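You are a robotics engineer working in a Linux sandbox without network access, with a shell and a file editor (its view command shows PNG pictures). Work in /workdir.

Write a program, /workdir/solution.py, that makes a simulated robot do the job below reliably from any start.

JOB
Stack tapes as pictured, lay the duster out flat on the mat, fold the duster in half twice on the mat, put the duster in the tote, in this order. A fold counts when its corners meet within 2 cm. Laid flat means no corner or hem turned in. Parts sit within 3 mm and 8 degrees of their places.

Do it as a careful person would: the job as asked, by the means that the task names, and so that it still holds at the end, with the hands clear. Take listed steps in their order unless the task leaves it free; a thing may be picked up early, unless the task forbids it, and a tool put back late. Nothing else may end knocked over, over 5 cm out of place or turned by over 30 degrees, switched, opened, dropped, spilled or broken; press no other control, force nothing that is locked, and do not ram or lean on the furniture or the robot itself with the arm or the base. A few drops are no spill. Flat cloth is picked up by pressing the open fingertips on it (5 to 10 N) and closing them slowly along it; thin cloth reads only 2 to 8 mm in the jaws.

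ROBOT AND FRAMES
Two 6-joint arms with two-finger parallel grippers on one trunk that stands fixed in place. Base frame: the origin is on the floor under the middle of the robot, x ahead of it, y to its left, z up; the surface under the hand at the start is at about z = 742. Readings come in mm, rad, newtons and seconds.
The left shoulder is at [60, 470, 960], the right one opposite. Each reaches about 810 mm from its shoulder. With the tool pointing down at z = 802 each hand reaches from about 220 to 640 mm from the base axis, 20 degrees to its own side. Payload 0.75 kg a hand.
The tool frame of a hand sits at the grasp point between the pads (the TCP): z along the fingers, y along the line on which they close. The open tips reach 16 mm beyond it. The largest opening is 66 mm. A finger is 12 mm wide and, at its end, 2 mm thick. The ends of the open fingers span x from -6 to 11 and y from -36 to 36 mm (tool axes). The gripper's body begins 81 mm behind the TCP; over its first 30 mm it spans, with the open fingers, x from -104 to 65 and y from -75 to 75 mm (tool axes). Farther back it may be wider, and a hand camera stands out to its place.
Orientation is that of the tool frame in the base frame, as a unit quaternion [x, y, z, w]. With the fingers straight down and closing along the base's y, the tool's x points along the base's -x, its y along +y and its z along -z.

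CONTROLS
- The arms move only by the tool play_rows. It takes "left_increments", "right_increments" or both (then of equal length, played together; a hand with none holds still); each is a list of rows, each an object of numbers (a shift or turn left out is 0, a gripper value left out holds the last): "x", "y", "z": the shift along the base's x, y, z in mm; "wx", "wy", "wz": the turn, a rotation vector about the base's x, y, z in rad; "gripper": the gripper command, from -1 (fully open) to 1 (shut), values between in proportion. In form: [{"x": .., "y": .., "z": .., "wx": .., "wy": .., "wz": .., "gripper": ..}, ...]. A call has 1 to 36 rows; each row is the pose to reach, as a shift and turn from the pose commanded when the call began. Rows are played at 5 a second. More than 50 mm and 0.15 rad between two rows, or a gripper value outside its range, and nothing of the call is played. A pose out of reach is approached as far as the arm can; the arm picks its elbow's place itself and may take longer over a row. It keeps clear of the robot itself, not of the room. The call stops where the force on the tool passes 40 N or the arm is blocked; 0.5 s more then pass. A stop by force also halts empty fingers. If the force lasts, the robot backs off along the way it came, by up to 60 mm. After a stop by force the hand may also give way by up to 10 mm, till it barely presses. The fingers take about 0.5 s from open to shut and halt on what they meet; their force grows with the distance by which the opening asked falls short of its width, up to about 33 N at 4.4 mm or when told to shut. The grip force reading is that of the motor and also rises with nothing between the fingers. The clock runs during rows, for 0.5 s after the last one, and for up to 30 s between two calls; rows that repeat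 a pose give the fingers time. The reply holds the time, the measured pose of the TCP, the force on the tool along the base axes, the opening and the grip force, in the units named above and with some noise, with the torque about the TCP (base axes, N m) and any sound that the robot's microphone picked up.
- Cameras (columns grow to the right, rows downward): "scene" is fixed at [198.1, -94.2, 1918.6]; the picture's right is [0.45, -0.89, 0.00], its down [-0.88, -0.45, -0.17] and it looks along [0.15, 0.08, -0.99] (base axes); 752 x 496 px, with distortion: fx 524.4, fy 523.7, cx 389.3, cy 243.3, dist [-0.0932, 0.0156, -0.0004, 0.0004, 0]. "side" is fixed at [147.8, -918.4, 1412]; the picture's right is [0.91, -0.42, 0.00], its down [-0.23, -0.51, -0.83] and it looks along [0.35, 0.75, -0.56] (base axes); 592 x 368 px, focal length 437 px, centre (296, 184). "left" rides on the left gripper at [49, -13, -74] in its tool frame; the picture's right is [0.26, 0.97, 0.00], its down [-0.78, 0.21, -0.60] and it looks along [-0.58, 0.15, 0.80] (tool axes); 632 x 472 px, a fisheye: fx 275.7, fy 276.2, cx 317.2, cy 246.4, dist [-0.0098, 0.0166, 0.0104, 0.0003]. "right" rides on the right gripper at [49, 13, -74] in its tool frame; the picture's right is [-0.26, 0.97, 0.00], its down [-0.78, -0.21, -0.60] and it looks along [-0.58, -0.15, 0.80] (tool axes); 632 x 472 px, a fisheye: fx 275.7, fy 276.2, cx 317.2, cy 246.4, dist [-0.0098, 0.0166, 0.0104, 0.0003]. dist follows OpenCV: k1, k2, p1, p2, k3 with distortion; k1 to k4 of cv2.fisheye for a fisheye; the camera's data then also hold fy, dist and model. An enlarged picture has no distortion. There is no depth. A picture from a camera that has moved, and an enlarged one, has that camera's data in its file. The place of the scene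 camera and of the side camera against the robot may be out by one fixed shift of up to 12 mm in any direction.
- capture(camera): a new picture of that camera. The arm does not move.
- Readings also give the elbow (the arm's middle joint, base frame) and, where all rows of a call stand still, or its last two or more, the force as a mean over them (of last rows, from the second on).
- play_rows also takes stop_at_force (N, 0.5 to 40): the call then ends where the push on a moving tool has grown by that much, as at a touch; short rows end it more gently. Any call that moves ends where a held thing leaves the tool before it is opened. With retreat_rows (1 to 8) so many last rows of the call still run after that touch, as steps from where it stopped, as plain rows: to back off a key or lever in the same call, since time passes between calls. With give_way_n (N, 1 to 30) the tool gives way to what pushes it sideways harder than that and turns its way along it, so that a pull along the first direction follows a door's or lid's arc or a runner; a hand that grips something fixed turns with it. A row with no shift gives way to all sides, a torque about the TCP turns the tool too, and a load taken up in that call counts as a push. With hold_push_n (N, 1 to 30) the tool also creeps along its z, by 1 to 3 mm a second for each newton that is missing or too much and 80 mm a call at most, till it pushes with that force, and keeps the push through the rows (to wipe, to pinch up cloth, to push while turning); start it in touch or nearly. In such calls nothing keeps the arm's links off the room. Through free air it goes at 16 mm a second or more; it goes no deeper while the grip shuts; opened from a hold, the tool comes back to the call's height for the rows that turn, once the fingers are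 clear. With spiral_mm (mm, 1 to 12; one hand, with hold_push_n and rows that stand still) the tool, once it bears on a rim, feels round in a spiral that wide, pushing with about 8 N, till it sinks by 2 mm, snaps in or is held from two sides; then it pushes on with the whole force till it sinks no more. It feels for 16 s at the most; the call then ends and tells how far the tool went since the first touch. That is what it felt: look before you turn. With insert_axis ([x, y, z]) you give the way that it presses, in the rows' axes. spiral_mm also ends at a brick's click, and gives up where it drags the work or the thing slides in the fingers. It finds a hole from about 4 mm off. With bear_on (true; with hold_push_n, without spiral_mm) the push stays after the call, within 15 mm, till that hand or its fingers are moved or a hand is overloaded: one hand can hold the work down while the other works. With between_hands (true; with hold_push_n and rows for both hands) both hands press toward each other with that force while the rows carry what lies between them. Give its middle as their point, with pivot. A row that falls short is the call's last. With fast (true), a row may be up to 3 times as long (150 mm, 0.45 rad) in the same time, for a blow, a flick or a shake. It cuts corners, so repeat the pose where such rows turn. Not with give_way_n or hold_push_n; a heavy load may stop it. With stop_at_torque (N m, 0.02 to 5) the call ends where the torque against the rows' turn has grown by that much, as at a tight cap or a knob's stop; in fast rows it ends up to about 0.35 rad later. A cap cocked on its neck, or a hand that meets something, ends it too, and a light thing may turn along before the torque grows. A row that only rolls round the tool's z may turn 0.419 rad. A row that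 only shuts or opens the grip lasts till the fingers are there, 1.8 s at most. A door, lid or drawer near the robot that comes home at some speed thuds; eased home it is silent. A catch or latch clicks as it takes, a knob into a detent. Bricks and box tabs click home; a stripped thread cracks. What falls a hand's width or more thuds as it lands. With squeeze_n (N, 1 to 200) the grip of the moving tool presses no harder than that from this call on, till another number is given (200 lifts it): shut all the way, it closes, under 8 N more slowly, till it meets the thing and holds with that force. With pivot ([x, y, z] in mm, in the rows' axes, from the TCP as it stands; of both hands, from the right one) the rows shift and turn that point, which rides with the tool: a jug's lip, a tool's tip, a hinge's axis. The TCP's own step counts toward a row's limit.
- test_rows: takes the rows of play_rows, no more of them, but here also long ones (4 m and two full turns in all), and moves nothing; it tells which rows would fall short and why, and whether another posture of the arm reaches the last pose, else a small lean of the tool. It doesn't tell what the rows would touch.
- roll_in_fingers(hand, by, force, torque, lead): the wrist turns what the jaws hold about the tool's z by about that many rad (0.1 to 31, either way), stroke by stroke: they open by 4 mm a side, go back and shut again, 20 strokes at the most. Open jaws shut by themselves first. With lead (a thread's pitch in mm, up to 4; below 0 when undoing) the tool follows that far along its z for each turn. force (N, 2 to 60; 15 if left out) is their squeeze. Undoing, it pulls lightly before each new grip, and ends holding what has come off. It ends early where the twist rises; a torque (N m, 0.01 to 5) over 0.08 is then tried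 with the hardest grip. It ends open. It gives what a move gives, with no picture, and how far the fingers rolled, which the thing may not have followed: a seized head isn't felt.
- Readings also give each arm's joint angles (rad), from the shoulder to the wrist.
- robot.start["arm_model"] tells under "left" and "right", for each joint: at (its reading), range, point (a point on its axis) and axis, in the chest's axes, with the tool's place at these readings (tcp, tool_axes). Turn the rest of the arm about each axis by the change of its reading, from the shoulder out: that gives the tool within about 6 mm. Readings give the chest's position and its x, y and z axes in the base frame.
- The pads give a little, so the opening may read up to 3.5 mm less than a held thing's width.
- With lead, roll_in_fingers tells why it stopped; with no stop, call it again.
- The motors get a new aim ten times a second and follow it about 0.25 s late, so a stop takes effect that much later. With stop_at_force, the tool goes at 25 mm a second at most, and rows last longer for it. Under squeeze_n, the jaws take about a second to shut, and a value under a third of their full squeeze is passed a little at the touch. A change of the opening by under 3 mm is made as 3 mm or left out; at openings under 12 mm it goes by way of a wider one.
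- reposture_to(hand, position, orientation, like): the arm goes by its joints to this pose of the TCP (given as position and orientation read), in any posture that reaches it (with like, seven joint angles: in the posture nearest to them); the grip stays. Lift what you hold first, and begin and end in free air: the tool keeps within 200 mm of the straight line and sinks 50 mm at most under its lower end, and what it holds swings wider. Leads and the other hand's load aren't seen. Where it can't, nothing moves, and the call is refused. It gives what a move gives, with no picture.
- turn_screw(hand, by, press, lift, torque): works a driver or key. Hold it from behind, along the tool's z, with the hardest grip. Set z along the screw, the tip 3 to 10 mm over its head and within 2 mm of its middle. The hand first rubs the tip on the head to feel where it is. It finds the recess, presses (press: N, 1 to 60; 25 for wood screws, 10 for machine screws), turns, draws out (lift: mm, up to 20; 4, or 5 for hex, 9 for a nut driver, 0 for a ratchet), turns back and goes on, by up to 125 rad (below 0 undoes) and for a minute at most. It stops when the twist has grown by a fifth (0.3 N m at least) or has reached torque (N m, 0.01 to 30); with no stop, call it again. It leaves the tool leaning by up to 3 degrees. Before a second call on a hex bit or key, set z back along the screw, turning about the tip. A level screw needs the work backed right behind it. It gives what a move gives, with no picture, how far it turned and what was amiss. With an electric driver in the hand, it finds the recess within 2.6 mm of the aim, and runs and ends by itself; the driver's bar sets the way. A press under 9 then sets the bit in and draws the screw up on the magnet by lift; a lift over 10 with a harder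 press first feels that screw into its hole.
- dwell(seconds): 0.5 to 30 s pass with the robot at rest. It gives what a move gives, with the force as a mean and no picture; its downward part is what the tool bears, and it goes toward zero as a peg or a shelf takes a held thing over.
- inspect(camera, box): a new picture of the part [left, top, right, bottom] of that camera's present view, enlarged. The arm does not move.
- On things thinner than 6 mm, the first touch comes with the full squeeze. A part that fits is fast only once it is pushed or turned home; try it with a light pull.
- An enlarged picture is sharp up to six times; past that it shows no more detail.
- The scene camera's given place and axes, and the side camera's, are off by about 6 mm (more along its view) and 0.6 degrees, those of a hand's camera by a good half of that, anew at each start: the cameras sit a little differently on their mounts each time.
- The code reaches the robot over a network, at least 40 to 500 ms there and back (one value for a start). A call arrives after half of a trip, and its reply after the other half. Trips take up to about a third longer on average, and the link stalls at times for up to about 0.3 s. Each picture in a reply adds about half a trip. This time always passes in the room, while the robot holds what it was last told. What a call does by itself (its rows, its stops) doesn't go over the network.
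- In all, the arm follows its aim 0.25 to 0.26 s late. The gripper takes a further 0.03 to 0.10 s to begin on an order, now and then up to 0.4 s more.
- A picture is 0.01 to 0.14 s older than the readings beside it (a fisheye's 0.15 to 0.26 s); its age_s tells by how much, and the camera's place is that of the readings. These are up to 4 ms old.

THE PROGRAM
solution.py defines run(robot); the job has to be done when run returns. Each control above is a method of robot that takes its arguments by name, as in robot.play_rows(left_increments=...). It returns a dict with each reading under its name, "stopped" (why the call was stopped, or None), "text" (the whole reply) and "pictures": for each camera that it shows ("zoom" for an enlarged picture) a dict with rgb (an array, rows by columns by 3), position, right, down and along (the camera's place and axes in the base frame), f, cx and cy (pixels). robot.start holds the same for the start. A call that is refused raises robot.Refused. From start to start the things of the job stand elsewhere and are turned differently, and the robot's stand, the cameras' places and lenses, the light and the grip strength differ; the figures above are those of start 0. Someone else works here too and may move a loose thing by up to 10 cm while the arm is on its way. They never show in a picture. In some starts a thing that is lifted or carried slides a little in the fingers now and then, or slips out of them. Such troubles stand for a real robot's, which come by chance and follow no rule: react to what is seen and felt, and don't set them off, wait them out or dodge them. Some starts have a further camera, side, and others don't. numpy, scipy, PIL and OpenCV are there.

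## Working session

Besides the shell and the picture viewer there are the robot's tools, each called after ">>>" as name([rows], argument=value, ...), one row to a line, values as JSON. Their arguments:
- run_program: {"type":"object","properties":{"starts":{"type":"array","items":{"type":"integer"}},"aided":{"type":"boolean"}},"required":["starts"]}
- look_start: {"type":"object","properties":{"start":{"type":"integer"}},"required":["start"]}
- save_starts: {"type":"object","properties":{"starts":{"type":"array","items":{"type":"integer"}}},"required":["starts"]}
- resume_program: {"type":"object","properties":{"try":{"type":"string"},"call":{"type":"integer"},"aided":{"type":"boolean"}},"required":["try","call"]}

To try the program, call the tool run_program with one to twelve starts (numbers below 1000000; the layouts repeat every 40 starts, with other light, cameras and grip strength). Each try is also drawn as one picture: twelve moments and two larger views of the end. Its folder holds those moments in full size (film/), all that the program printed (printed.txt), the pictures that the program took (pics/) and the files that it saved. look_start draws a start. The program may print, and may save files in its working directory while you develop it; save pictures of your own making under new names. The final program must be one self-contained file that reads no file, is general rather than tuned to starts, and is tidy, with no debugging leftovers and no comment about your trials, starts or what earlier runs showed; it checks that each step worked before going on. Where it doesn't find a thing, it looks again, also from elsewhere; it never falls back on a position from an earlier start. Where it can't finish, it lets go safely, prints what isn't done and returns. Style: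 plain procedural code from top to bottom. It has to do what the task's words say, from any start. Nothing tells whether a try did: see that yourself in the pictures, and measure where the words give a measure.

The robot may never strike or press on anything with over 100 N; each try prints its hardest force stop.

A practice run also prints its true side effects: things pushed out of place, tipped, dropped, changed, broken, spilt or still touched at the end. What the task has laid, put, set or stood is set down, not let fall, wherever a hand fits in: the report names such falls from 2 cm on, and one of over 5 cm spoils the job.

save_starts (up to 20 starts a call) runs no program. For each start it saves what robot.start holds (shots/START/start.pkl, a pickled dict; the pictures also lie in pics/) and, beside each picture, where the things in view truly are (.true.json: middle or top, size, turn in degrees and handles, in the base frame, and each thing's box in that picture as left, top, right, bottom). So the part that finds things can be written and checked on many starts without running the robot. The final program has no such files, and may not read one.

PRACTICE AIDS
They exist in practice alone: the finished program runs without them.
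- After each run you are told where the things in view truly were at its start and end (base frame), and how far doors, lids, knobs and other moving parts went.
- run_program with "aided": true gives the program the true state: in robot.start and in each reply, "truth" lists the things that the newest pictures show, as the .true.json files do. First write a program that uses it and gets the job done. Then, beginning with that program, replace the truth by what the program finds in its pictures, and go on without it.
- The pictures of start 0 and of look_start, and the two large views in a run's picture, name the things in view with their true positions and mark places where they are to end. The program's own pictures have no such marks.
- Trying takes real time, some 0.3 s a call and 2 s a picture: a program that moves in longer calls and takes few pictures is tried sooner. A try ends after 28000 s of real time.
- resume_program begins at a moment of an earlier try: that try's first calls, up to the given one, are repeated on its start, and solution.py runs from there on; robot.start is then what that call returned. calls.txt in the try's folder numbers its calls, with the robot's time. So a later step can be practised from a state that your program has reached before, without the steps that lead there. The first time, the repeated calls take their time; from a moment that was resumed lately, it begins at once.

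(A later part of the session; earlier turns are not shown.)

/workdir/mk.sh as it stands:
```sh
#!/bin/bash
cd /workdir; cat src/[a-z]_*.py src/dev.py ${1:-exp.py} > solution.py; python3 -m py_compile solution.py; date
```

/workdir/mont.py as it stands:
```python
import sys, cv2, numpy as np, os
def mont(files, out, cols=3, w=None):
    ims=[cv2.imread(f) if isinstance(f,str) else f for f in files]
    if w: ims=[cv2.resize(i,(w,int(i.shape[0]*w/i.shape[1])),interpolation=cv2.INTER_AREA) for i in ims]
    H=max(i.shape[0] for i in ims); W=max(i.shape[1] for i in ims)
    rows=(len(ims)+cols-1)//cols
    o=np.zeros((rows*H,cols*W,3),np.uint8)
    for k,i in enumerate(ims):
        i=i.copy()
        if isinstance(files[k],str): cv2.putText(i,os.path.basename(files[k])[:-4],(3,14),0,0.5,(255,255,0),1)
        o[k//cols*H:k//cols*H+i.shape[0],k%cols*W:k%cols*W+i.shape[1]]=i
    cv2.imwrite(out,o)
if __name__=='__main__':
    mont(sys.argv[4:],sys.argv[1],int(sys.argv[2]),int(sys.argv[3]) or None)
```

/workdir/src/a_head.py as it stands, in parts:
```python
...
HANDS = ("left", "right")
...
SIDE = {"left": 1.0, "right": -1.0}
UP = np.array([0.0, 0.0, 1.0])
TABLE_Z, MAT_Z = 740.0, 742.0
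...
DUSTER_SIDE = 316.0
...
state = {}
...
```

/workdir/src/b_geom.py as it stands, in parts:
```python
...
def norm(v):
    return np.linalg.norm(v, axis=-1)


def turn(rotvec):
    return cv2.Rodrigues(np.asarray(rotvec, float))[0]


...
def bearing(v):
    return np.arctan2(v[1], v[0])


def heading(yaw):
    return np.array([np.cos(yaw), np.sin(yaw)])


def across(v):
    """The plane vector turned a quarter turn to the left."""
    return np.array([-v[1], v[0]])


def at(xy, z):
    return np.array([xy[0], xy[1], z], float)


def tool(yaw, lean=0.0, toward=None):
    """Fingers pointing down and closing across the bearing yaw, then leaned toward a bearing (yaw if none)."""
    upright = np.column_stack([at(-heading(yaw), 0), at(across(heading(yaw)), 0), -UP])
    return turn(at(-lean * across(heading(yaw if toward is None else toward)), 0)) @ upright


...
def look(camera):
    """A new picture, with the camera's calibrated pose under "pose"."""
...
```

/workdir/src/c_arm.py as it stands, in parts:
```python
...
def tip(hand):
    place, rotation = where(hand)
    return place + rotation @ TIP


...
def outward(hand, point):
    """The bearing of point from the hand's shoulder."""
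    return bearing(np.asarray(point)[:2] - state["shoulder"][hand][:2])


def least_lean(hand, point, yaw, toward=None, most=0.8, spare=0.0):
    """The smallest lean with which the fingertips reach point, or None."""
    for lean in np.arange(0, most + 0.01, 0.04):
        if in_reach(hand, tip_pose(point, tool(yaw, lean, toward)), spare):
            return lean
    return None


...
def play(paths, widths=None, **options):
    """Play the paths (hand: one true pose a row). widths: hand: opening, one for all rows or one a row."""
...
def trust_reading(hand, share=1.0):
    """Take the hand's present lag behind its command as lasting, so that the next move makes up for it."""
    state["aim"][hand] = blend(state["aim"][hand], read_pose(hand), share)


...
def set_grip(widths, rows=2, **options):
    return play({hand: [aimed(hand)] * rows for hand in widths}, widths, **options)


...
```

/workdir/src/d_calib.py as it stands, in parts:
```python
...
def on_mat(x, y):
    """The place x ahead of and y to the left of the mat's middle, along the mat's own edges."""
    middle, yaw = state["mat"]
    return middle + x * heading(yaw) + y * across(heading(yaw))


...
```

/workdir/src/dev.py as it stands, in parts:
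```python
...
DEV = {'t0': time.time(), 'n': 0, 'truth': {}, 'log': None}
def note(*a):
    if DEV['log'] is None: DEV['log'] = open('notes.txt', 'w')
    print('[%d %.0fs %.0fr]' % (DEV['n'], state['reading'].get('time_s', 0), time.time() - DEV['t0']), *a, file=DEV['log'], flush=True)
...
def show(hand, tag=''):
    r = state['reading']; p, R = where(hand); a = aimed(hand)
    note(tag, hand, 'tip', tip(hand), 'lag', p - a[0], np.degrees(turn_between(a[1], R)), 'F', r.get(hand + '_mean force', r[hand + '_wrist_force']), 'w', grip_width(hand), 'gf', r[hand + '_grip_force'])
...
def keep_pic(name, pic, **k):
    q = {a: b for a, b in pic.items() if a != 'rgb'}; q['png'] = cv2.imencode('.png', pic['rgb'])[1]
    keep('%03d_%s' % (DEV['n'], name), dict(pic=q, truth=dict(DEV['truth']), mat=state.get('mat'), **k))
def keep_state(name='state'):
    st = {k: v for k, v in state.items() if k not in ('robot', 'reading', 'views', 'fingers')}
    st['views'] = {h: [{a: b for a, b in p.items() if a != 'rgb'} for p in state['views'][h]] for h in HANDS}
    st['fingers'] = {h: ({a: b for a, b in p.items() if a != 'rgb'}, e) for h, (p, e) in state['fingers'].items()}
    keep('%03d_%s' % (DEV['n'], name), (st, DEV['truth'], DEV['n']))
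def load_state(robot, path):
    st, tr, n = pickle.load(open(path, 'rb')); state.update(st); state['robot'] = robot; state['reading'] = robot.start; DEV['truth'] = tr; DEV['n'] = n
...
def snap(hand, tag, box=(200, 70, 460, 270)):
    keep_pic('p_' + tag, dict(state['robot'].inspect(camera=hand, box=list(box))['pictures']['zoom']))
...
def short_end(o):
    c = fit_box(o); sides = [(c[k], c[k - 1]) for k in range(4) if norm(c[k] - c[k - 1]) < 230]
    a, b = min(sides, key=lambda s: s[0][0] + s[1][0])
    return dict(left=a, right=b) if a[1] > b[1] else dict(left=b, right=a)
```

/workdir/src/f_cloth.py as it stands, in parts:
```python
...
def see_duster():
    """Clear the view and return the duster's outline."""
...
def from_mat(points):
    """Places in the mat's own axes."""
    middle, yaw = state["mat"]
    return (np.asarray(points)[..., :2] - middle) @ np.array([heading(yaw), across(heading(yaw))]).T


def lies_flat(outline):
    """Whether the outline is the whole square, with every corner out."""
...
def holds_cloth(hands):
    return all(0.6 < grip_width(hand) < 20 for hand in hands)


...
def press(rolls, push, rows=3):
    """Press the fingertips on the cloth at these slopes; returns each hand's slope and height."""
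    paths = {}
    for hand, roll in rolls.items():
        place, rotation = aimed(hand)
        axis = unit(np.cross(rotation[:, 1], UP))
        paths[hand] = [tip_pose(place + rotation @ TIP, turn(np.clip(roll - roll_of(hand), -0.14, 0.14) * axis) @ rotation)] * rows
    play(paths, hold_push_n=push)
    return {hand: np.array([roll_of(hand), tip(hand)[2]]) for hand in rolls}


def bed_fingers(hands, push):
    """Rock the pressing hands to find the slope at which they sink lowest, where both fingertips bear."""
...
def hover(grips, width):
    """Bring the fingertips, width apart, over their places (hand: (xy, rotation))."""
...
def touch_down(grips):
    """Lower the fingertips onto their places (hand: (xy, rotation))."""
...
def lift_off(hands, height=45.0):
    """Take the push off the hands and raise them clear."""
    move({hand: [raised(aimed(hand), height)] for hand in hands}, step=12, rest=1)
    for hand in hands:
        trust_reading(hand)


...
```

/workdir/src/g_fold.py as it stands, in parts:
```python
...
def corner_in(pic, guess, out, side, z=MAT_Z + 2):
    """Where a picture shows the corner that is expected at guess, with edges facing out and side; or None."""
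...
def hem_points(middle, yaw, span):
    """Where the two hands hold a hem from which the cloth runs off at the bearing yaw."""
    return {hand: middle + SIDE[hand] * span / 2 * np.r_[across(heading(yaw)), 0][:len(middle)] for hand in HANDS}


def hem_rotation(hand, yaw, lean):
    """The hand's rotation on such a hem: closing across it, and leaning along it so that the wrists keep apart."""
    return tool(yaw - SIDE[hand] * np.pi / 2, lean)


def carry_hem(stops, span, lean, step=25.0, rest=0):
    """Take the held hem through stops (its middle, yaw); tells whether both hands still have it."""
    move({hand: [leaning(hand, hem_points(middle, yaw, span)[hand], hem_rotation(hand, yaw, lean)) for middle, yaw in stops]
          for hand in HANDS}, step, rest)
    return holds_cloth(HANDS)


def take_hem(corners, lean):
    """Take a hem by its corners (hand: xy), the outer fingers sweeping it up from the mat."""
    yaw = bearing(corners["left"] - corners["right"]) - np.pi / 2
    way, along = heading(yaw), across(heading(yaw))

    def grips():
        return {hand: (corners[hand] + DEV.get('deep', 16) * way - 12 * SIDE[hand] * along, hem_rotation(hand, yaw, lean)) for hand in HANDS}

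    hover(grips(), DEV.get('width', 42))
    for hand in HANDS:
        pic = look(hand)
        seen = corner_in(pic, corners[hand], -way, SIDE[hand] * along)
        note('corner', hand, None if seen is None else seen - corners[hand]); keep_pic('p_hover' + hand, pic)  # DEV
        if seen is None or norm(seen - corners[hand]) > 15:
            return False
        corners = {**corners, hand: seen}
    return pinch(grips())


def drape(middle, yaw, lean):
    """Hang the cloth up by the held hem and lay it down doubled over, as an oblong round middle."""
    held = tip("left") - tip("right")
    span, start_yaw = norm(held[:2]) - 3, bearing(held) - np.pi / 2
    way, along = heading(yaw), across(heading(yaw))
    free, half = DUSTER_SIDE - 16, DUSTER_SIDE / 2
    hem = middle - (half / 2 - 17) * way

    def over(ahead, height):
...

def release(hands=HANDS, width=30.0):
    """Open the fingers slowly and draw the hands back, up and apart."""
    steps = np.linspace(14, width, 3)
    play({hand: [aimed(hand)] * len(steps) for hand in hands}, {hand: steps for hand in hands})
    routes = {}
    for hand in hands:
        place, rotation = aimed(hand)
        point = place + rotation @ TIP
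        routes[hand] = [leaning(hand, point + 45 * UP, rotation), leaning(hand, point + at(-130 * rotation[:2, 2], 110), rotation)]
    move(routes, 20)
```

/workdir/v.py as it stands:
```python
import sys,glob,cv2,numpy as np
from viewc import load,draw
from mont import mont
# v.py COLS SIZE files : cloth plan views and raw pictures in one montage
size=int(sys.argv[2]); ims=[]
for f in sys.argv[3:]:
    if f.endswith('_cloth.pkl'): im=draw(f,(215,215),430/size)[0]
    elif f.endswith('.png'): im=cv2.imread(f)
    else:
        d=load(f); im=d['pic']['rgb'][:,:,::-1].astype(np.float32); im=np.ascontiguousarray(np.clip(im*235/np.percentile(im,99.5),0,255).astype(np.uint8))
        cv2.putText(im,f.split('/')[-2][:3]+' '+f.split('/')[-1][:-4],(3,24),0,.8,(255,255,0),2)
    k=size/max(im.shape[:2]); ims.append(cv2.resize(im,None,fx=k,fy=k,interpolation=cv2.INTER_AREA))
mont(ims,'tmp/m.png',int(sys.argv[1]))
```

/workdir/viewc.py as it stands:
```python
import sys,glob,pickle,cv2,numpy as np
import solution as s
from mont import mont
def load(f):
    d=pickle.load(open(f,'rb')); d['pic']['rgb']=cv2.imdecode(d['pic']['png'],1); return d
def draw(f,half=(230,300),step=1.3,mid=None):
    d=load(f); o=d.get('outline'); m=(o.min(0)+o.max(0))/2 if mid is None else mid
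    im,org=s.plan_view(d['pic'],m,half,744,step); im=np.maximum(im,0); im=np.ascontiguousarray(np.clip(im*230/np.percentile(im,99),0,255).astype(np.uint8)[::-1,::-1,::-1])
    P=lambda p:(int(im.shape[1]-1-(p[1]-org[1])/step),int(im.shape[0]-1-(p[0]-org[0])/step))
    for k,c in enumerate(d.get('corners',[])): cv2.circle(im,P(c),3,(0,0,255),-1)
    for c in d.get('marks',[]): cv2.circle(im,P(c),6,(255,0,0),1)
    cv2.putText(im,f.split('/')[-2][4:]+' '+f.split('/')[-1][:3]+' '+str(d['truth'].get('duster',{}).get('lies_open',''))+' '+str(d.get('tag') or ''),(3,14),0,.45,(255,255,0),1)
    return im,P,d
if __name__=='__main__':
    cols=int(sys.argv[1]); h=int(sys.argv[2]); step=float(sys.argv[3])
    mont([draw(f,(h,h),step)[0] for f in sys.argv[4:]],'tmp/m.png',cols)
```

View /workdir/tmp/m.png

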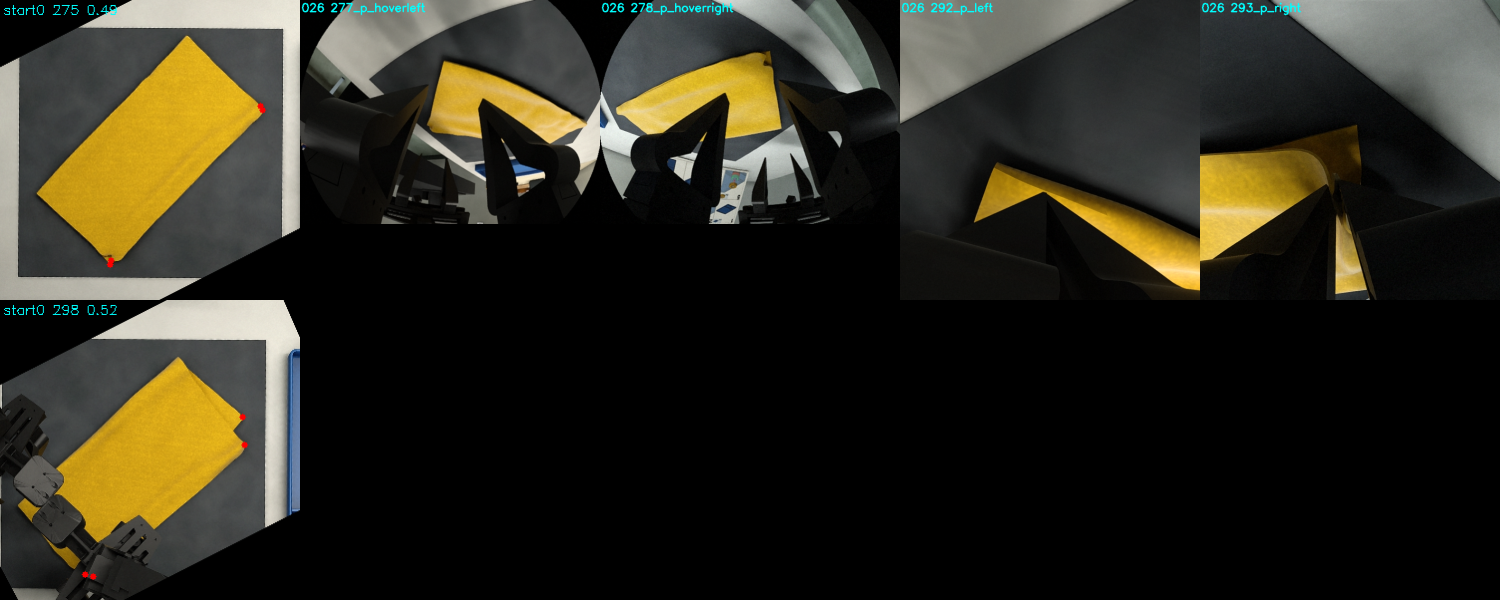

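```bash
cd /workdir && ls runs/026_start0/film runs/026_start0/pics | tr '\n' ' '; python3 - <<'E'
import cv2,glob
from mont import mont
z=cv2.imread(sorted(glob.glob('runs/026_start0/pics/*zoom.png'))[-1]); s=cv2.imread(sorted(glob.glob('runs/026_start0/pics/*scene.png'))[-1])
s=cv2.resize(s[150:450,100:550],None,fx=2,fy=2,interpolation=cv2.INTER_CUBIC)
h=cv2.imread('start0/pics/000_side.png'); h=cv2.resize(h[0:250,100:500],None,fx=1.5,fy=1.5,interpolation=cv2.INTER_CUBIC)
import numpy as np
f=lambda i:(255*(i/255.)**0.55).astype(np.uint8)
mont([f(s),f(h)],'tmp/m.png',2)
E
```

```text
runs/026_start0/film: 00_426s.png 01_426s.png 02_450s.png 03_450s.png 04_451s.png 05_451s.png 06_484s.png 07_484s.png 08_491s.png 09_491s.png 10_491s.png 11_491s.png  runs/026_start0/pics: 306_zoom.json 306_zoom.png 309_left.json 309_left.png 310_right.json 310_right.png 314_zoom.json 314_zoom.png 315_zoom.json 315_zoom.png 320_scene.json 320_scene.png 321_zoom.json 321_zoom.png 323_left.json 323_left.png 324_right.json 324_right.png 339_zoom.json 339_zoom.png 340_zoom.json 340_zoom.png 344_scene.json 344_scene.png 345_zoom.json 345_zoom.png 
```

View /workdir/tmp/m.png

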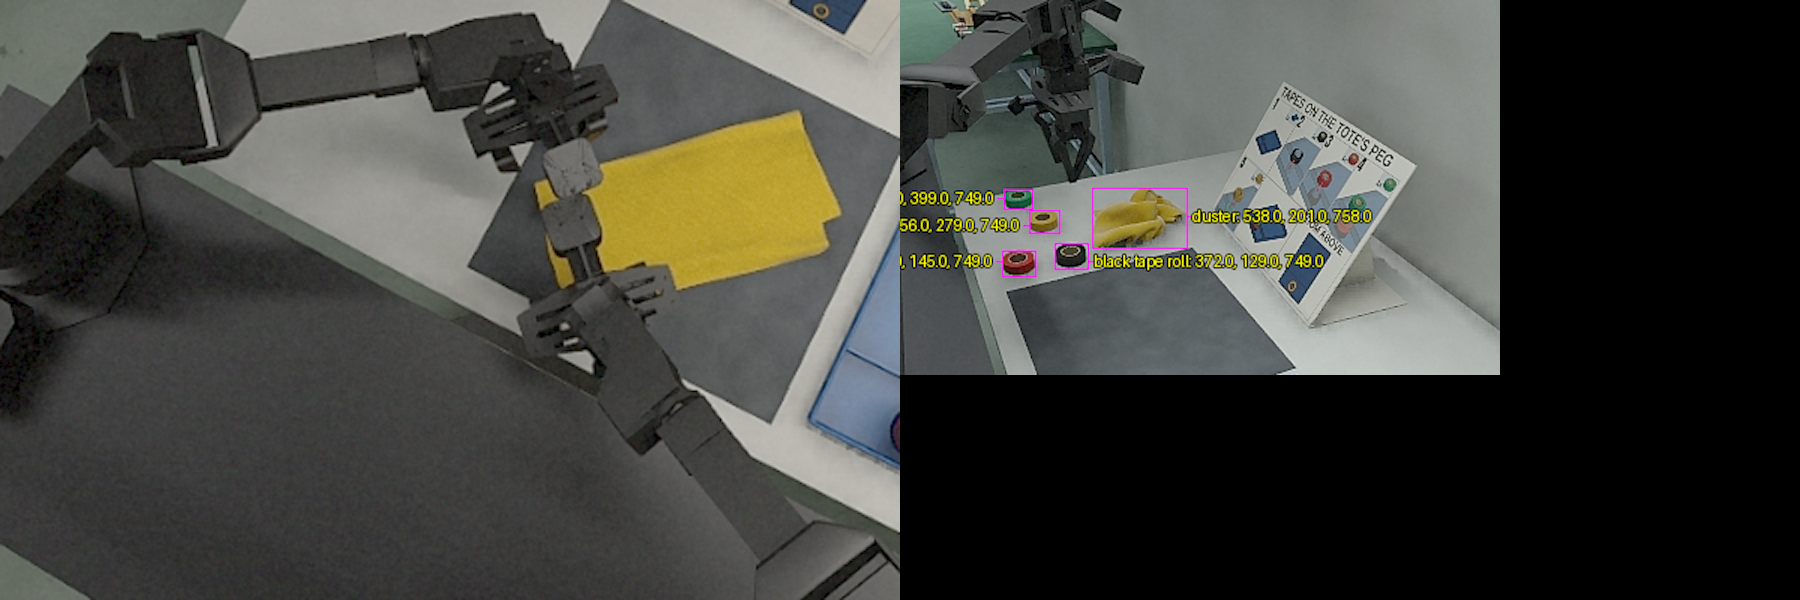

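```bash
cd /workdir && grep -e '  got' -e ' bed ' runs/026_start0/notes.txt | cut -c1-200; python3 - <<'E'
p='src/g_fold.py'; s=open(p).read()
s=s.replace("return tool(yaw - SIDE[hand] * np.pi / 2, lean)","return tool(yaw - SIDE[hand] * np.pi / 2, lean[hand])")
s=s.replace("def take_hem(corners, lean):","def take_hem(corners, lean, tops):").replace("seen = corner_in(pic, corners[hand], -way, SIDE[hand] * along)","seen = corner_in(pic, corners[hand], -way, SIDE[hand] * along, MAT_Z + tops[hand])")
open(p,'w').write(s)
E
cat > exp.py <<'E'
@guarded
def run(robot):
    load_state(robot, '/workdir/runs/026_start0/275_state.pkl')
    o = see_duster()
    lean = dict(left=0.62, right=0.45)
    ok = take_hem(short_end(o), lean, dict(left=7, right=3))
    note(ok)
    for h in HANDS: snap(h, h)
    keep_state('held')
    if ok: drape(on_mat(-40, 70), 0.0, lean)
    else: release()
    o = see_duster(); lies_flat(o)
E
./mk.sh
cat > r.sh <<'E'
#!/bin/bash
# r.sh COLS SIZE [SKIP]: notes and pictures of the newest run
cd /workdir; d=$(ls -d runs/* | tail -n 1); echo $d
grep -v -e '  got' ${NOBED:+-e ' bed '} $d/notes.txt | cut -c1-${CUT:-190}; python3 v.py $1 $2 $(ls $d/*_{p_*,cloth}.pkl 2>/dev/null | sort | tail -n +${3:-1})
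E
chmod +x r.sh
```

```text
[284 465s 77r] bed {'left': ([2.9, -2.2, -3.9], 749.98, 746.92), 'right': ([2.1, -1.3, -0.4], 747.86, 747.28)}
[286 468s 84r] bed {'left': ([-0.8, -6.6, -2.4], 745.96, 746.88), 'right': ([1.5, -1.8, 1.7], 747.44, 748.76)}
[287 469s 87r]   got {'left': (-3.7, 745.64), 'right': (0.5, 747.58)}
[288 470s 89r]   got {'left': (-2.8, 745.29), 'right': (1.0, 747.48)}
[289 471s 92r]   got {'left': (-2.6, 745.15), 'right': (1.3, 747.9)}
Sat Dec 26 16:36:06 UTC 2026
```

>>> resume_program(try="026_start0", call=275, aided=true)

```text
start 0: the program ran to its end; ended at 524 s after 33 calls; force stops 0; side effects: none; picture: runs/027_start0/film.png
truly, at the start (base frame, mm): black tape roll middle [372.0, 129.0, 749.0], turned 34.0 degrees; red tape roll middle [277.0, 145.0, 749.0], turned 92.0 degrees; green tape roll middle [330.0, 399.0, 749.0], turned 91.0 degrees; yellow tape roll middle [356.0, 279.0, 749.0], turned -162.0 degrees; duster middle [538.0, 201.0, 758.0], its own corners [[592.0, 240.0, 741.0], [631.0, 174.0, 754.0], [463.0, 193.0, 741.0], [465.0, 296.0, 741.0]], 26% lying open; mat top [418.0, -118.0, 742.0], turned -90.0 degrees; tote top [463.0, -453.0, 744.0], turned -90.0 degrees
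truly, at the end (base frame, mm): black tape roll middle [303.0, -454.0, 753.0], turned -43.0 degrees; red tape roll middle [302.0, -454.0, 772.0], turned 24.0 degrees; green tape roll middle [303.0, -453.0, 791.0], turned -19.0 degrees; yellow tape roll middle [303.0, -452.0, 810.0], turned 106.0 degrees; duster middle [378.0, -50.0, 754.0], its own corners [[355.0, -121.0, 744.0], [289.0, -75.0, 744.0], [282.0, -112.0, 743.0], [279.0, -100.0, 744.0]], 26% lying open; mat top [418.0, -118.0, 742.0], turned -90.0 degrees; tote top [463.0, -453.0, 744.0], turned -90.0 degrees; tote middle [418.0, -453.0, 782.0], turned -90.0 degrees; wire hank middle [295.0, -931.0, 753.0], turned 90.0 degrees
```

```bash
cd /workdir && ./r.sh 4 350 4
```

```text
runs/027_start0
[277 451s 52r] cloth open 0.48 0.49 [[61, -161, 743], [67, -158, 743], [-162, 56, 743], [-156, 55, 747]]
[279 457s 57r] corner left [-4.3 -5.4]
[280 457s 57r] corner right [-1.6  2.5]
[283 461s 62r] near [-0.2 -1.2  5.5] left tip [361.9  18.5 747.5] lag [-0.1 -1.2  4.5] [-0.5  0.  -0.1] F [-6.4, 7.4, 10.0] w 41.0 gf 0.1
[283 461s 62r] near [1.  1.2 6.3] right tip [277.  -67.6 748.3] lag [0.8 1.1 5.2] [ 0.1 -0.5  0.3] F [-4.8, -9.0, 14.8] w 42.1 gf 0.8
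[286 465s 74r] bed {'left': ([2.8, -2.4, 2.2], 746.74, 748.19), 'right': ([4.0, -3.5, -2.5], 750.01, 748.0)}
[288 467s 80r] bed {'left': ([4.4, -0.1, 2.0], 747.77, 747.66), 'right': ([0.4, -5.1, -2.4], 748.57, 748.49)}
[291 482s 117r] pinch left [-58.  141.6] off [ 4.5 -7.3  5.4] lean 0.64 w 5.0
[291 482s 117r] pinch right [-143.5   52.6] off [8.1 2.2 6.6] lean 0.47 w 4.7
[292 484s 122r] lifted left tip [355.9  17.  769.6] lag [0. 0. 0.] [-0.  0. -0.] F [7.2, -6.9, -4.8] w 4.0 gf 4.2
[292 484s 122r] lifted right tip [276.  -69.1 780. ] lag [ 0.  0. -0.] [-0. -0.  0.] F [2.9, 5.6, -5.4] w 4.7 gf 33.1
[292 484s 122r] True
[295 489s 137r] top left tip [ 299.6   -1.  1068.8] lag [ 6.7 -6.8  2. ] [ 1.8 -1.1 -0.2] F [3.88, -6.24, 0.69] w 2.5 gf 32.9
[295 489s 137r] top right tip [ 293.6 -104.6 1070.8] lag [1.4 4.4 3.8] [ 0.6  1.4 -0.6] F [-5.09, -5.11, -3.97] w 4.3 gf 33.4
[297 494s 151r] bottom left [ 17. -19.]
[298 494s 153r] bottom right [-17.4  37.5]
[301 500s 172r] low [-0.5 -0.5  1.3] left tip [335.2   4.3 755.3] lag [-0.7 -0.3  1.4] [-0.1 -0.3  0.4] F [6.0, -6.9, -5.0] w 2.5 gf 33.3
[302 500s 173r] low [1.4 0.8 0.1] right tip [ 294.4 -101.3  754.1] lag [1.6 0.2 0.1] [-0.   0.1 -0.3] F [1.9, 1.3, 2.9] w 4.3 gf 33.0
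[308 524s 213r] cloth open 0.26 0.26 [[-63, -3, 744], [-129, 43, 744], [-136, 6, 743], [-139, 18, 744]]
[308 524s 213r] flat? open 0.257 sides [159.2 202.3 162.9 139.3] gaps [19.   6.9 19.8  9.3] stray 14.7 at [[-155.0, -0.0], [47.0, -14.0], [32.0, 149.0], [-107.0, 151.0]]
```

View /workdir/tmp/m.png

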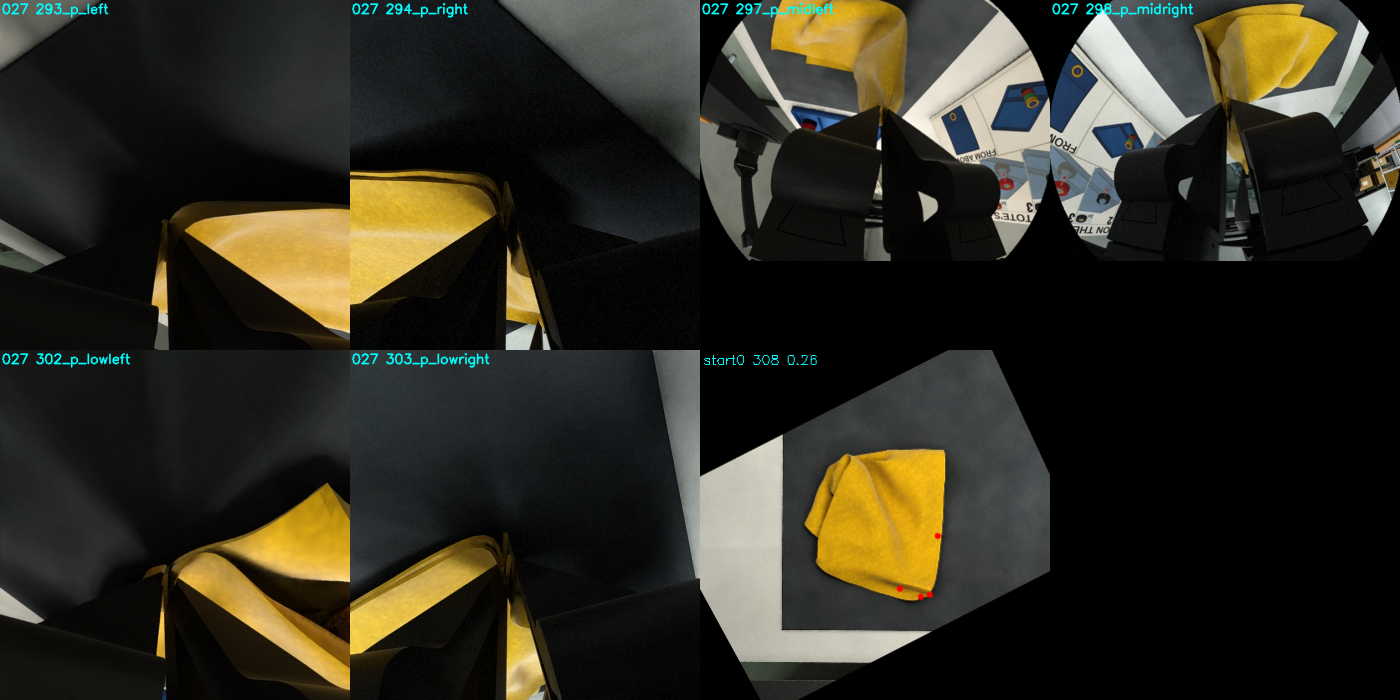

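```bash
cd /workdir && cat > t6.py <<'E'
import numpy as np, solution as s, pickle
st,_,_=pickle.load(open('runs/026_start0/275_state.pkl','rb')); s.state.update(st); s.state['errors']={h:np.zeros(18) for h in s.HANDS}
def need(h,p):
    l=s.least_lean(h,p,0,s.outward(h,p),1.5,4); return 9 if l is None else l
for mat in ((418,-118),(468,-68),(468,-18),(468,32),(518,82),(518,-18),(518,-118),(418,82)):
  for nat in (1,-1):
    best=[]
    for phi in (90,80,70,-70,-80,-90):
        o=[]
        for v in range(-90,91,10):
          for u in (-15,0):
            y=np.radians(phi); w=nat*s.heading(y); C=np.array(mat)+(u,v)
            if abs(v)+158*abs(np.cos(y))+79*abs(np.sin(y))>185 or abs(u)+158*abs(np.sin(y))+79*abs(np.cos(y))>178: continue
            L=[]
            for t,z in ((-87,325),(80,140),(-64,12)):
                P=s.hem_points(s.at(C+t*w,742+z),y,290); L.append([need(h,P[h]) for h in s.HANDS])
            L=np.array(L); o.append((max(L[0].max()-0.3,L[1].max()-.1,L[2].max()+0.2),u,v,L.max(1).round(2).tolist()))
        b=min(o); best.append('%d: %.2f %d %d %s'%(phi,*b))
    print(mat,nat,' | '.join(b for b in best if float(b.split()[1])<1.3))
E
python3 t6.py
```

```text
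(418, -118) 1 90: 0.50 -15 50 [0.72, 0.6, 0.24] | 80: 0.44 0 30 [0.72, 0.52, 0.24] | 70: 0.36 0 20 [0.64, 0.44, 0.16] | -70: 0.98 0 50 [0.6, 1.08, 0.28] | -80: 0.98 0 70 [0.64, 1.08, 0.36] | -90: 0.86 -15 90 [0.68, 0.96, 0.36]
(418, -118) -1 90: 0.52 -15 10 [0.76, 0.56, 0.32] | 80: 0.48 0 -10 [0.72, 0.56, 0.28] | 70: 0.40 0 -20 [0.68, 0.48, 0.2]
(468, -68) 1 90: 0.62 -15 -10 [0.84, 0.72, 0.4] | 80: 0.58 0 -30 [0.8, 0.68, 0.36] | 70: 0.50 0 -40 [0.72, 0.6, 0.28] | -70: 0.98 0 50 [0.6, 1.08, 0.32] | -80: 0.98 0 70 [0.68, 1.08, 0.4] | -90: 0.86 -15 90 [0.72, 0.96, 0.4]
(468, -68) -1 90: 0.68 -15 -60 [0.88, 0.76, 0.48] | 80: 0.68 0 -70 [0.88, 0.68, 0.48] | 70: 0.68 0 -50 [0.88, 0.44, 0.48] | -90: 1.20 -15 90 [1.28, 0.44, 1.0]
(468, -18) 1 90: 0.62 -15 -60 [0.84, 0.72, 0.4] | 80: 0.62 0 -70 [0.76, 0.72, 0.32] | 70: 0.62 0 -50 [0.56, 0.72, 0.12] | -70: 0.74 0 50 [0.52, 0.84, 0.2] | -80: 0.74 0 70 [0.64, 0.84, 0.28] | -90: 0.66 -15 90 [0.8, 0.76, 0.36]
(468, -18) -1 90: 0.72 -15 -90 [0.92, 0.64, 0.52] | 80: 0.80 0 -70 [1.04, 0.44, 0.6] | 70: 0.80 0 -50 [1.04, 0.24, 0.6] | -70: 0.96 0 50 [1.16, 0.2, 0.76] | -80: 0.96 0 70 [1.16, 0.32, 0.76] | -90: 0.88 -15 90 [1.04, 0.48, 0.68]
(468, 32) 1 90: 0.70 -15 -90 [0.76, 0.8, 0.32] | 80: 0.82 0 -70 [0.6, 0.92, 0.32] | 70: 0.82 0 -50 [0.52, 0.92, 0.24] | -70: 0.58 0 50 [0.64, 0.68, 0.16] | -80: 0.60 0 70 [0.84, 0.68, 0.4] | -90: 0.62 -15 50 [0.84, 0.72, 0.4]
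(468, 32) -1 90: 0.92 -15 -90 [1.12, 0.44, 0.72] | 80: 1.04 0 -70 [1.2, 0.32, 0.84] | 70: 1.00 0 -50 [1.2, 0.24, 0.8] | -70: 0.76 0 50 [1.0, 0.32, 0.56] | -80: 0.76 0 70 [1.0, 0.52, 0.56] | -90: 0.68 -15 90 [0.88, 0.72, 0.48]
(518, 82) 1 -70: 0.70 0 30 [0.84, 0.8, 0.4] | -80: 0.78 0 30 [0.96, 0.88, 0.56] | -90: 0.80 -15 20 [1.04, 0.88, 0.6]
(518, 82) -1 -70: 0.84 0 50 [1.08, 0.6, 0.64] | -80: 0.84 0 70 [1.04, 0.88, 0.64] | -90: 0.86 -15 60 [1.04, 0.96, 0.64]
(518, -18) 1 90: 0.80 -15 -80 [1.04, 0.88, 0.6] | 80: 0.86 0 -70 [0.88, 0.96, 0.44] | 70: 0.86 0 -50 [0.68, 0.96, 0.32] | -70: 1.02 0 50 [0.68, 1.12, 0.4] | -80: 1.02 0 70 [0.76, 1.12, 0.48] | -90: 0.90 -15 90 [0.92, 1.0, 0.48]
(518, -18) -1 90: 0.96 -15 -90 [1.16, 0.76, 0.76] | 80: 1.20 0 -70 [1.28, 0.56, 1.0] | 70: 1.16 0 -50 [1.28, 0.36, 0.96]
(518, -118) 1 90: 0.80 -15 20 [1.04, 0.88, 0.6] | 80: 0.76 0 0 [1.0, 0.84, 0.56] | 70: 0.68 0 -10 [0.88, 0.76, 0.48]
(518, -118) -1 90: 0.88 -15 -20 [1.04, 0.92, 0.68] | 80: 0.84 0 -40 [1.04, 0.88, 0.64] | 70: 0.76 0 -50 [0.96, 0.8, 0.56]
(418, 82) 1 90: 0.70 -15 -90 [0.56, 0.8, 0.24] | 80: 0.78 0 -70 [0.56, 0.88, 0.24] | 70: 0.78 0 -50 [0.48, 0.88, 0.16] | -70: 0.34 0 10 [0.6, 0.44, 0.12] | -80: 0.46 0 -10 [0.64, 0.56, 0.16] | -90: 0.48 -15 -10 [0.76, 0.56, 0.28]
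(418, 82) -1 90: 0.92 -15 -90 [1.12, 0.28, 0.72] | 80: 1.00 0 -70 [1.2, 0.28, 0.8] | 70: 1.00 0 -50 [1.2, 0.2, 0.8] | -70: 0.44 0 40 [0.72, 0.4, 0.24] | -80: 0.48 0 50 [0.72, 0.56, 0.28] | -90: 0.52 -15 30 [0.76, 0.6, 0.32]
```

```bash
cd /workdir && python3 - <<'E'
p='src/g_fold.py'; s=open(p).read()
a=s.index('def drape('); b=s.index('def release(')
s=s[:a]+'''def held_hem():
    """The middle of the held hem and the bearing across it."""
    return (tip("left") + tip("right")) / 2, bearing(tip("left") - tip("right")) - np.pi / 2


def lay_on(goal, yaw, sense, span, lean, tops):
    """Bring the held hem down on the hem that lies near goal; sense tells whether that is toward yaw (1) or against it."""
    def short_of(distance, height):
        return at(goal - sense * distance * heading(yaw), MAT_Z + height), yaw

    if not carry_hem([short_of(85, 82)], span, lean, 18, 2):
        return False
    corners = {}
    for hand, guess in hem_points(goal, yaw, span + 27).items():
        pic = look(hand)
        corners[hand] = corner_in(pic, guess, sense * heading(yaw), SIDE[hand] * across(heading(yaw)), MAT_Z + tops[hand])
        keep_pic('p_mid' + hand, pic); note('bottom', hand, (corners[hand] - guess) @ turn(yaw * UP)[:2, :2] if corners[hand] is not None else None)  # DEV
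    keep_state('mid')  # DEV
    goal, yaw = (corners["left"] + corners["right"]) / 2, bearing(corners["left"] - corners["right"]) - np.pi / 2
    for distance, height in ((48, 45), (26, 24), (15, 13)):
        for hand in HANDS:
            trust_reading(hand)
        carry_hem([short_of(distance, height)], span, lean, 12, 1)
    for hand in HANDS: show(hand, 'low %s' % ((tip(hand) - hem_points(short_of(15, 13)[0], yaw, span)[hand]) @ turn(yaw * UP))); snap(hand, 'low' + hand)  # DEV
    keep_state('low')  # DEV
    held = holds_cloth(HANDS)
    release()
    return held


def drape(middle, yaw, sense, lean):
    """Hang the cloth up by the held hem and lay it down doubled over, as an oblong round middle."""
    span = norm(tip("left") - tip("right")) - 3
    start, start_yaw = held_hem()
    free, half = DUSTER_SIDE - 16, DUSTER_SIDE / 2
    hem = middle + sense * half / 2 * heading(yaw)

    def over(distance, height):
        return at(hem - sense * distance * heading(yaw), MAT_Z + height), yaw

    top = over(-8, free + 25)[0]
    rise = [(start + (top - start) * (s ** 2, s ** 2, min(1, 1.3 * s)), start_yaw + (yaw - start_yaw) * s ** 2) for s in np.linspace(0.15, 1, 7)]
    carry_hem(rise, span, lean, 30, 5)
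    for hand in HANDS: show(hand, 'top'); trust_reading(hand, 0.5)  # DEV
    carry_hem([over(-8, free + 3), over(32, free - 15), over(67, free - 35), over(half + 20, free - half)], span, lean, 18)
    for hand in HANDS: show(hand, 'fold'); trust_reading(hand, 0.5)  # DEV
    return lay_on(hem, yaw, sense, span, lean, dict(left=2, right=2))


def flip(far, span, lean, tops):
    """Draw the oblong by its held end until the other end lies at far, then turn the held end over onto it."""
    start, yaw = held_hem()

    def over(distance, height):
        return at(far - distance * heading(yaw), MAT_Z + height), yaw

    carry_hem([(0.5 * (start + over(196, 170)[0]) + 15 * UP, yaw), over(196, 170)], span, lean, 18, 1)
    for hand in HANDS: show(hand, 'drawn'); trust_reading(hand, 0.5); keep_pic('p_drawn' + hand, look(hand))  # DEV
    carry_hem([over(165, 145)], span, lean, 18)
    return lay_on(far, yaw, 1, span, lean, tops)


'''+s[b:]
open(p,'w').write(s)
p='src/f_cloth.py'; s=open(p).read()
s=s.replace("    play(paths, hold_push_n=push)\n    return {hand: np.array","    play(paths, hold_push_n=push, insert_axis=[0, 0, -1])\n    return {hand: np.array")
open(p,'w').write(s)
E
cat > exp.py <<'E'
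@guarded
def run(robot):
    load_state(robot, '/workdir/runs/022_start0/261_held.pkl')
    drape(on_mat(-5, 20), np.radians(85), 1, dict(left=0, right=0))
    o = see_duster(); lies_flat(o)
    lean = dict(left=0.52, right=0.52); tops = dict(left=3, right=5)
    c = short_end(o)
    ok = take_hem(c, lean, tops)
    note(ok)
    keep_state('held')
    mid, yaw = held_hem()
    far = mid[:2] + (5 - from_mat(mid)[0]) / np.cos(yaw) * heading(yaw)
    if ok: flip(far, norm(c['left'] - c['right']) - 28, lean, tops)
    else: release()
    o = see_duster(); lies_flat(o)
E
./mk.sh
```

```text
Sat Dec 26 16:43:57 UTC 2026
```

>>> resume_program(try="022_start0", call=261, aided=true)

```text
start 0: the program ran to its end; ended at 523 s after 47 calls; force stops 0; side effects: none; picture: runs/028_start0/film.png
truly, at the start (base frame, mm): black tape roll middle [372.0, 129.0, 749.0], turned 34.0 degrees; red tape roll middle [277.0, 145.0, 749.0], turned 92.0 degrees; green tape roll middle [330.0, 399.0, 749.0], turned 91.0 degrees; yellow tape roll middle [356.0, 279.0, 749.0], turned -162.0 degrees; duster middle [538.0, 201.0, 758.0], its own corners [[592.0, 240.0, 741.0], [631.0, 174.0, 754.0], [463.0, 193.0, 741.0], [465.0, 296.0, 741.0]], 26% lying open; mat top [418.0, -118.0, 742.0], turned -90.0 degrees; tote top [463.0, -453.0, 744.0], turned -90.0 degrees
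truly, at the end (base frame, mm): black tape roll middle [303.0, -454.0, 753.0], turned -43.0 degrees; red tape roll middle [302.0, -454.0, 772.0], turned 24.0 degrees; green tape roll middle [303.0, -453.0, 791.0], turned -19.0 degrees; yellow tape roll middle [303.0, -452.0, 810.0], turned 106.0 degrees; duster middle [375.0, -86.0, 749.0], its own corners [[422.0, 13.0, 756.0], [450.0, -24.0, 747.0], [336.0, -131.0, 763.0], [450.0, -13.0, 743.0]], 28% lying open; mat top [418.0, -118.0, 742.0], turned -90.0 degrees; tote top [463.0, -453.0, 744.0], turned -90.0 degrees; tote middle [418.0, -453.0, 782.0], turned -90.0 degrees; wire hank middle [295.0, -931.0, 753.0], turned 90.0 degrees
```

```bash
cd /workdir && ./r.sh 5 300 1
```

```text
runs/028_start0
[262 433s 16r] top left tip [ 281.3   -7.2 1076. ] lag [ 5.3 -5.   9.2] [ 1.8 -1.1  0.3] F [-1.51, 4.65, -1.59] w 2.5 gf 6.1
[262 433s 16r] top right tip [ 570.3  -26.9 1062.4] lag [ 2.6  1.4 -4.1] [-0.3  2.2  0.4] F [-11.01, -8.79, -4.06] w 2.5 gf 14.0
[263 437s 27r] fold left tip [ 265.6 -185.5  885.4] lag [5.8 2.3 1.6] [ 1.4 -0.5  1.3] F [-1.9, 9.6, 1.8] w 2.5 gf 5.5
[263 437s 27r] fold right tip [ 552.7 -210.4  890.9] lag [0.9 3.  6.9] [ 1.2  0.1 -0.1] F [-1.1, 0.8, 1.1] w 2.5 gf 13.4
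[265 440s 33r] bottom left [0.3 3.3]
[266 440s 35r] bottom right [19.1 10.2]
[269 444s 48r] low [0.4 0.8 0.2] left tip [267.5 -23.8 755.2] lag [-0.8  0.4  0.2] [ 0.1 -0.   0.2] F [6.5, -10.2, -3.9] w 2.5 gf 6.0
[270 444s 50r] low [-0.4  0.4 -2.7] right tip [561.2 -32.6 752.3] lag [-0.3 -0.3 -2.6] [-0.2  0.3 -0.1] F [-4.4, -1.9, 2.9] w 2.5 gf 13.5
[276 460s 78r] cloth open 0.49 0.5 [[141, 99, 762], [146, 101, 749], [-160, 109, 743], [-156, 106, 757]]
[276 460s 78r] flat? open 0.494 sides [157.6 317.4 158.9 311.7] gaps [6.1 2.5 8.7 6.8] stray 6.2 at [[-167.0, -42.0], [151.0, -46.0], [150.0, 112.0], [-162.0, 115.0]]
[278 465s 82r] corner left [-0.7  0.4]
[279 465s 83r] corner right [-2.1  9. ]
[282 468s 88r] near [-0.7 -1.   5.2] left tip [272.1 -19.3 747.2] lag [-0.6 -1.1  4.2] [-0.1 -0.  -0.2] F [0.2, 2.4, 6.4] w 41.4 gf 0.1
[282 468s 88r] near [1.3 3.3 5.9] right tip [ 267.9 -139.9  747.9] lag [1.2 3.1 4.9] [ 0.4 -0.5  0.1] F [-5.4, -5.1, 12.8] w 41.8 gf 0.2
[285 473s 102r] bed {'left': ([3.2, -2.7, 3.1], 746.24, 748.28), 'right': ([3.7, -2.5, 4.0], 749.6, 752.2)}
[287 475s 109r] bed {'left': ([4.2, 0.4, 2.6], 746.75, 746.98), 'right': ([4.0, 0.9, 0.9], 749.67, 748.53)}
[290 490s 147r] pinch left [-147.1  103. ] off [ 5.3 -2.4  4.9] lean 0.54 w 6.1
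[290 490s 147r] pinch right [-152.4  -21.9] off [5.6 5.1 6.4] lean 0.53 w 6.1
[291 492s 151r] lifted left tip [269.8 -14.4 772.2] lag [0. 0. 0.] [ 0. -0.  0.] F [3.8, -6.1, -5.9] w 2.2 gf 33.1
[291 492s 151r] lifted right tip [ 268.6 -140.8  783.5] lag [0. 0. 0.] [-0. -0. -0.] F [3.8, 4.9, -5.7] w 2.2 gf 33.5
[291 492s 151r] True
[292 495s 157r] drawn left tip [229.1 -13.7 909.1] lag [ 0.2 -1.5 -2.9] [ 0.4  0.5 -0.2] F [0.7, -4.0, -5.6] w 2.2 gf 33.0
[293 495s 159r] drawn right tip [ 225.8 -144.4  909.9] lag [-1.8 -2.3 -2.1] [-0.3  0.6 -0.3] F [-0.3, 2.3, -5.2] w 2.2 gf 33.0
[297 498s 170r] bottom left [ 8.5 10. ]
[298 498s 171r] bottom right [40.  -0.7]
[301 504s 185r] low [ 0.7 -0.8  2.4] left tip [423.4 -14.2 757.4] lag [ 0.9 -0.6  2.4] [-0.4 -0.1  0.4] F [-5.8, 3.9, 3.5] w 2.2 gf 33.0
[302 504s 186r] low [-0.4  0.5  0.4] right tip [ 444.8 -140.6  755.4] lag [-0.5  0.3  0.3] [0.3 0.  0.2] F [-7.0, -2.8, 3.7] w 2.5 gf 33.3
[308 522s 221r] cloth open 0.27 0.28 [[4, 131, 756], [32, 94, 747], [-82, -13, 763], [32, 105, 743]]
[308 522s 221r] flat? open 0.269 sides [159.6 174.5 161.3 170.8] gaps [ 6.7  4.1  4.1 20. ] stray 16.2 at [[-125.0, 124.0], [-109.0, -50.0], [52.0, -34.0], [35.0, 136.0]]
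```

View /workdir/tmp/m.png

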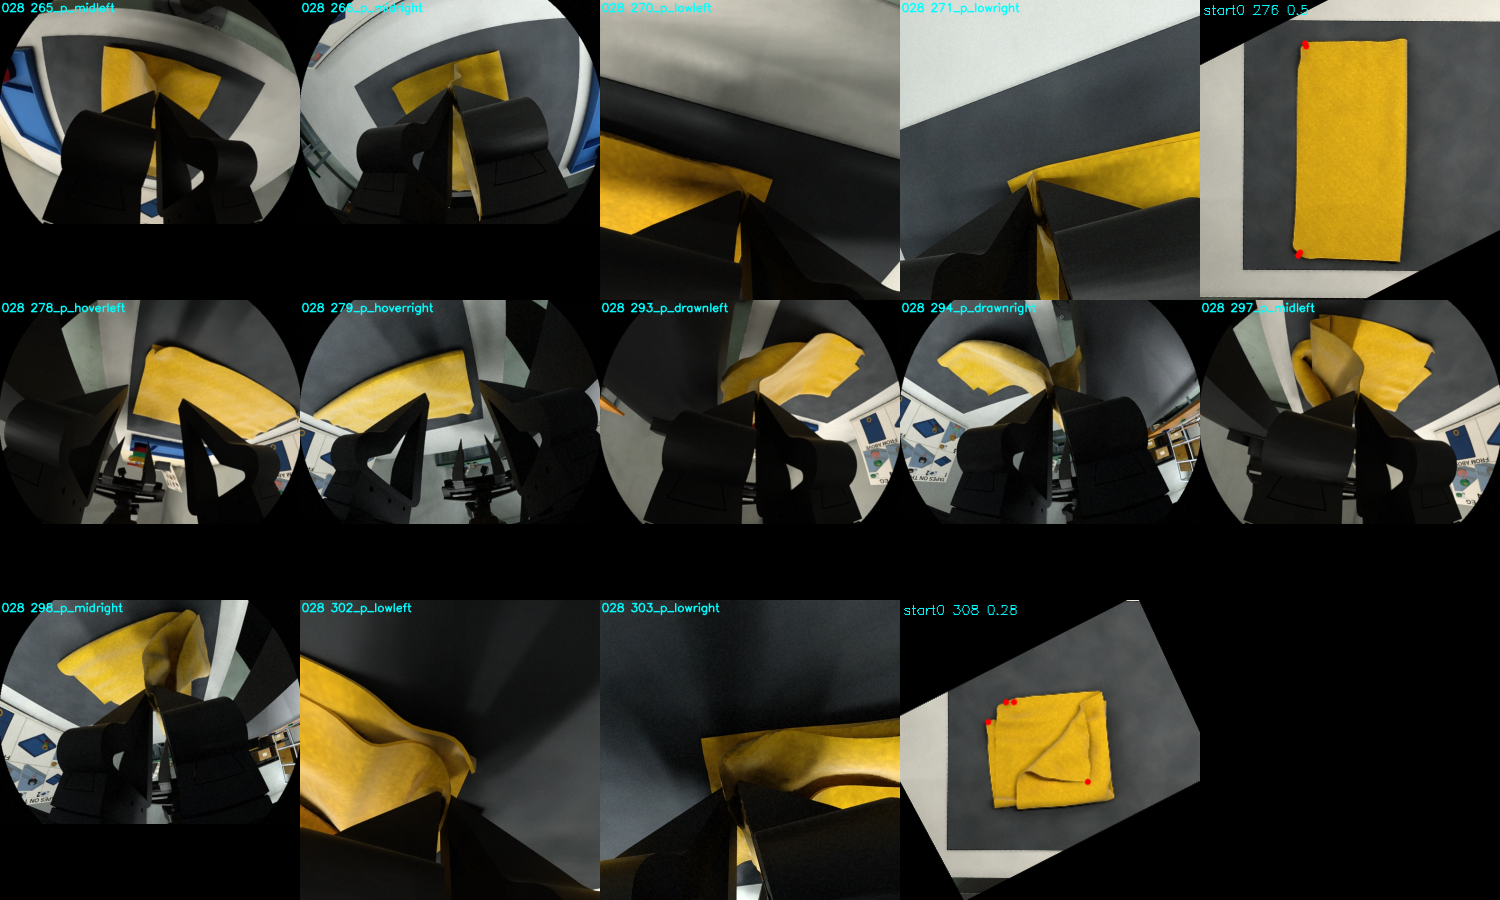

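```bash
cd /workdir && cat >> src/dev.py <<'E'
def variant():
    p = '/workdir/tmp/variant'; k = int(open(p).read()); open(p, 'w').write(str(k + 1)); return k
E
cat > exp.py <<'E'
@guarded
def run(robot):
    load_state(robot, '/workdir/runs/028_start0/276_state.pkl')
    o = see_duster()
    lean = dict(left=0.52, right=0.52); tops = dict(left=3, right=5)
    c = short_end(o)
    yaw = bearing(c["left"] - c["right"]) - np.pi / 2
    way, along = heading(yaw), across(heading(yaw))
    W = 46.
    grips = {h: (c[h] + (W / 2 - 7) * way - 15 * SIDE[h] * along, hem_rotation(h, yaw, lean)) for h in HANDS}
    hover(grips, W); touch_down(grips); bed_fingers(grips, 8.)
    keep_state('bed')
    box = (230, 110, 430, 260)
    for h in HANDS: snap(h, h + '46', box); show(h, 'off %s' % (tip(h) - at(grips[h][0], MAT_Z)))
    for w in (34, 24, 14, 0):
        set_grip({h: w for h in HANDS}, 2)
        for h in HANDS: snap(h, h + str(w), box); show(h)
    lift_off(HANDS)
    for h in HANDS: snap(h, h + 'up', box); show(h)
E
./mk.sh
```

```text
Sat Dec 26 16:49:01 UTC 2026
```

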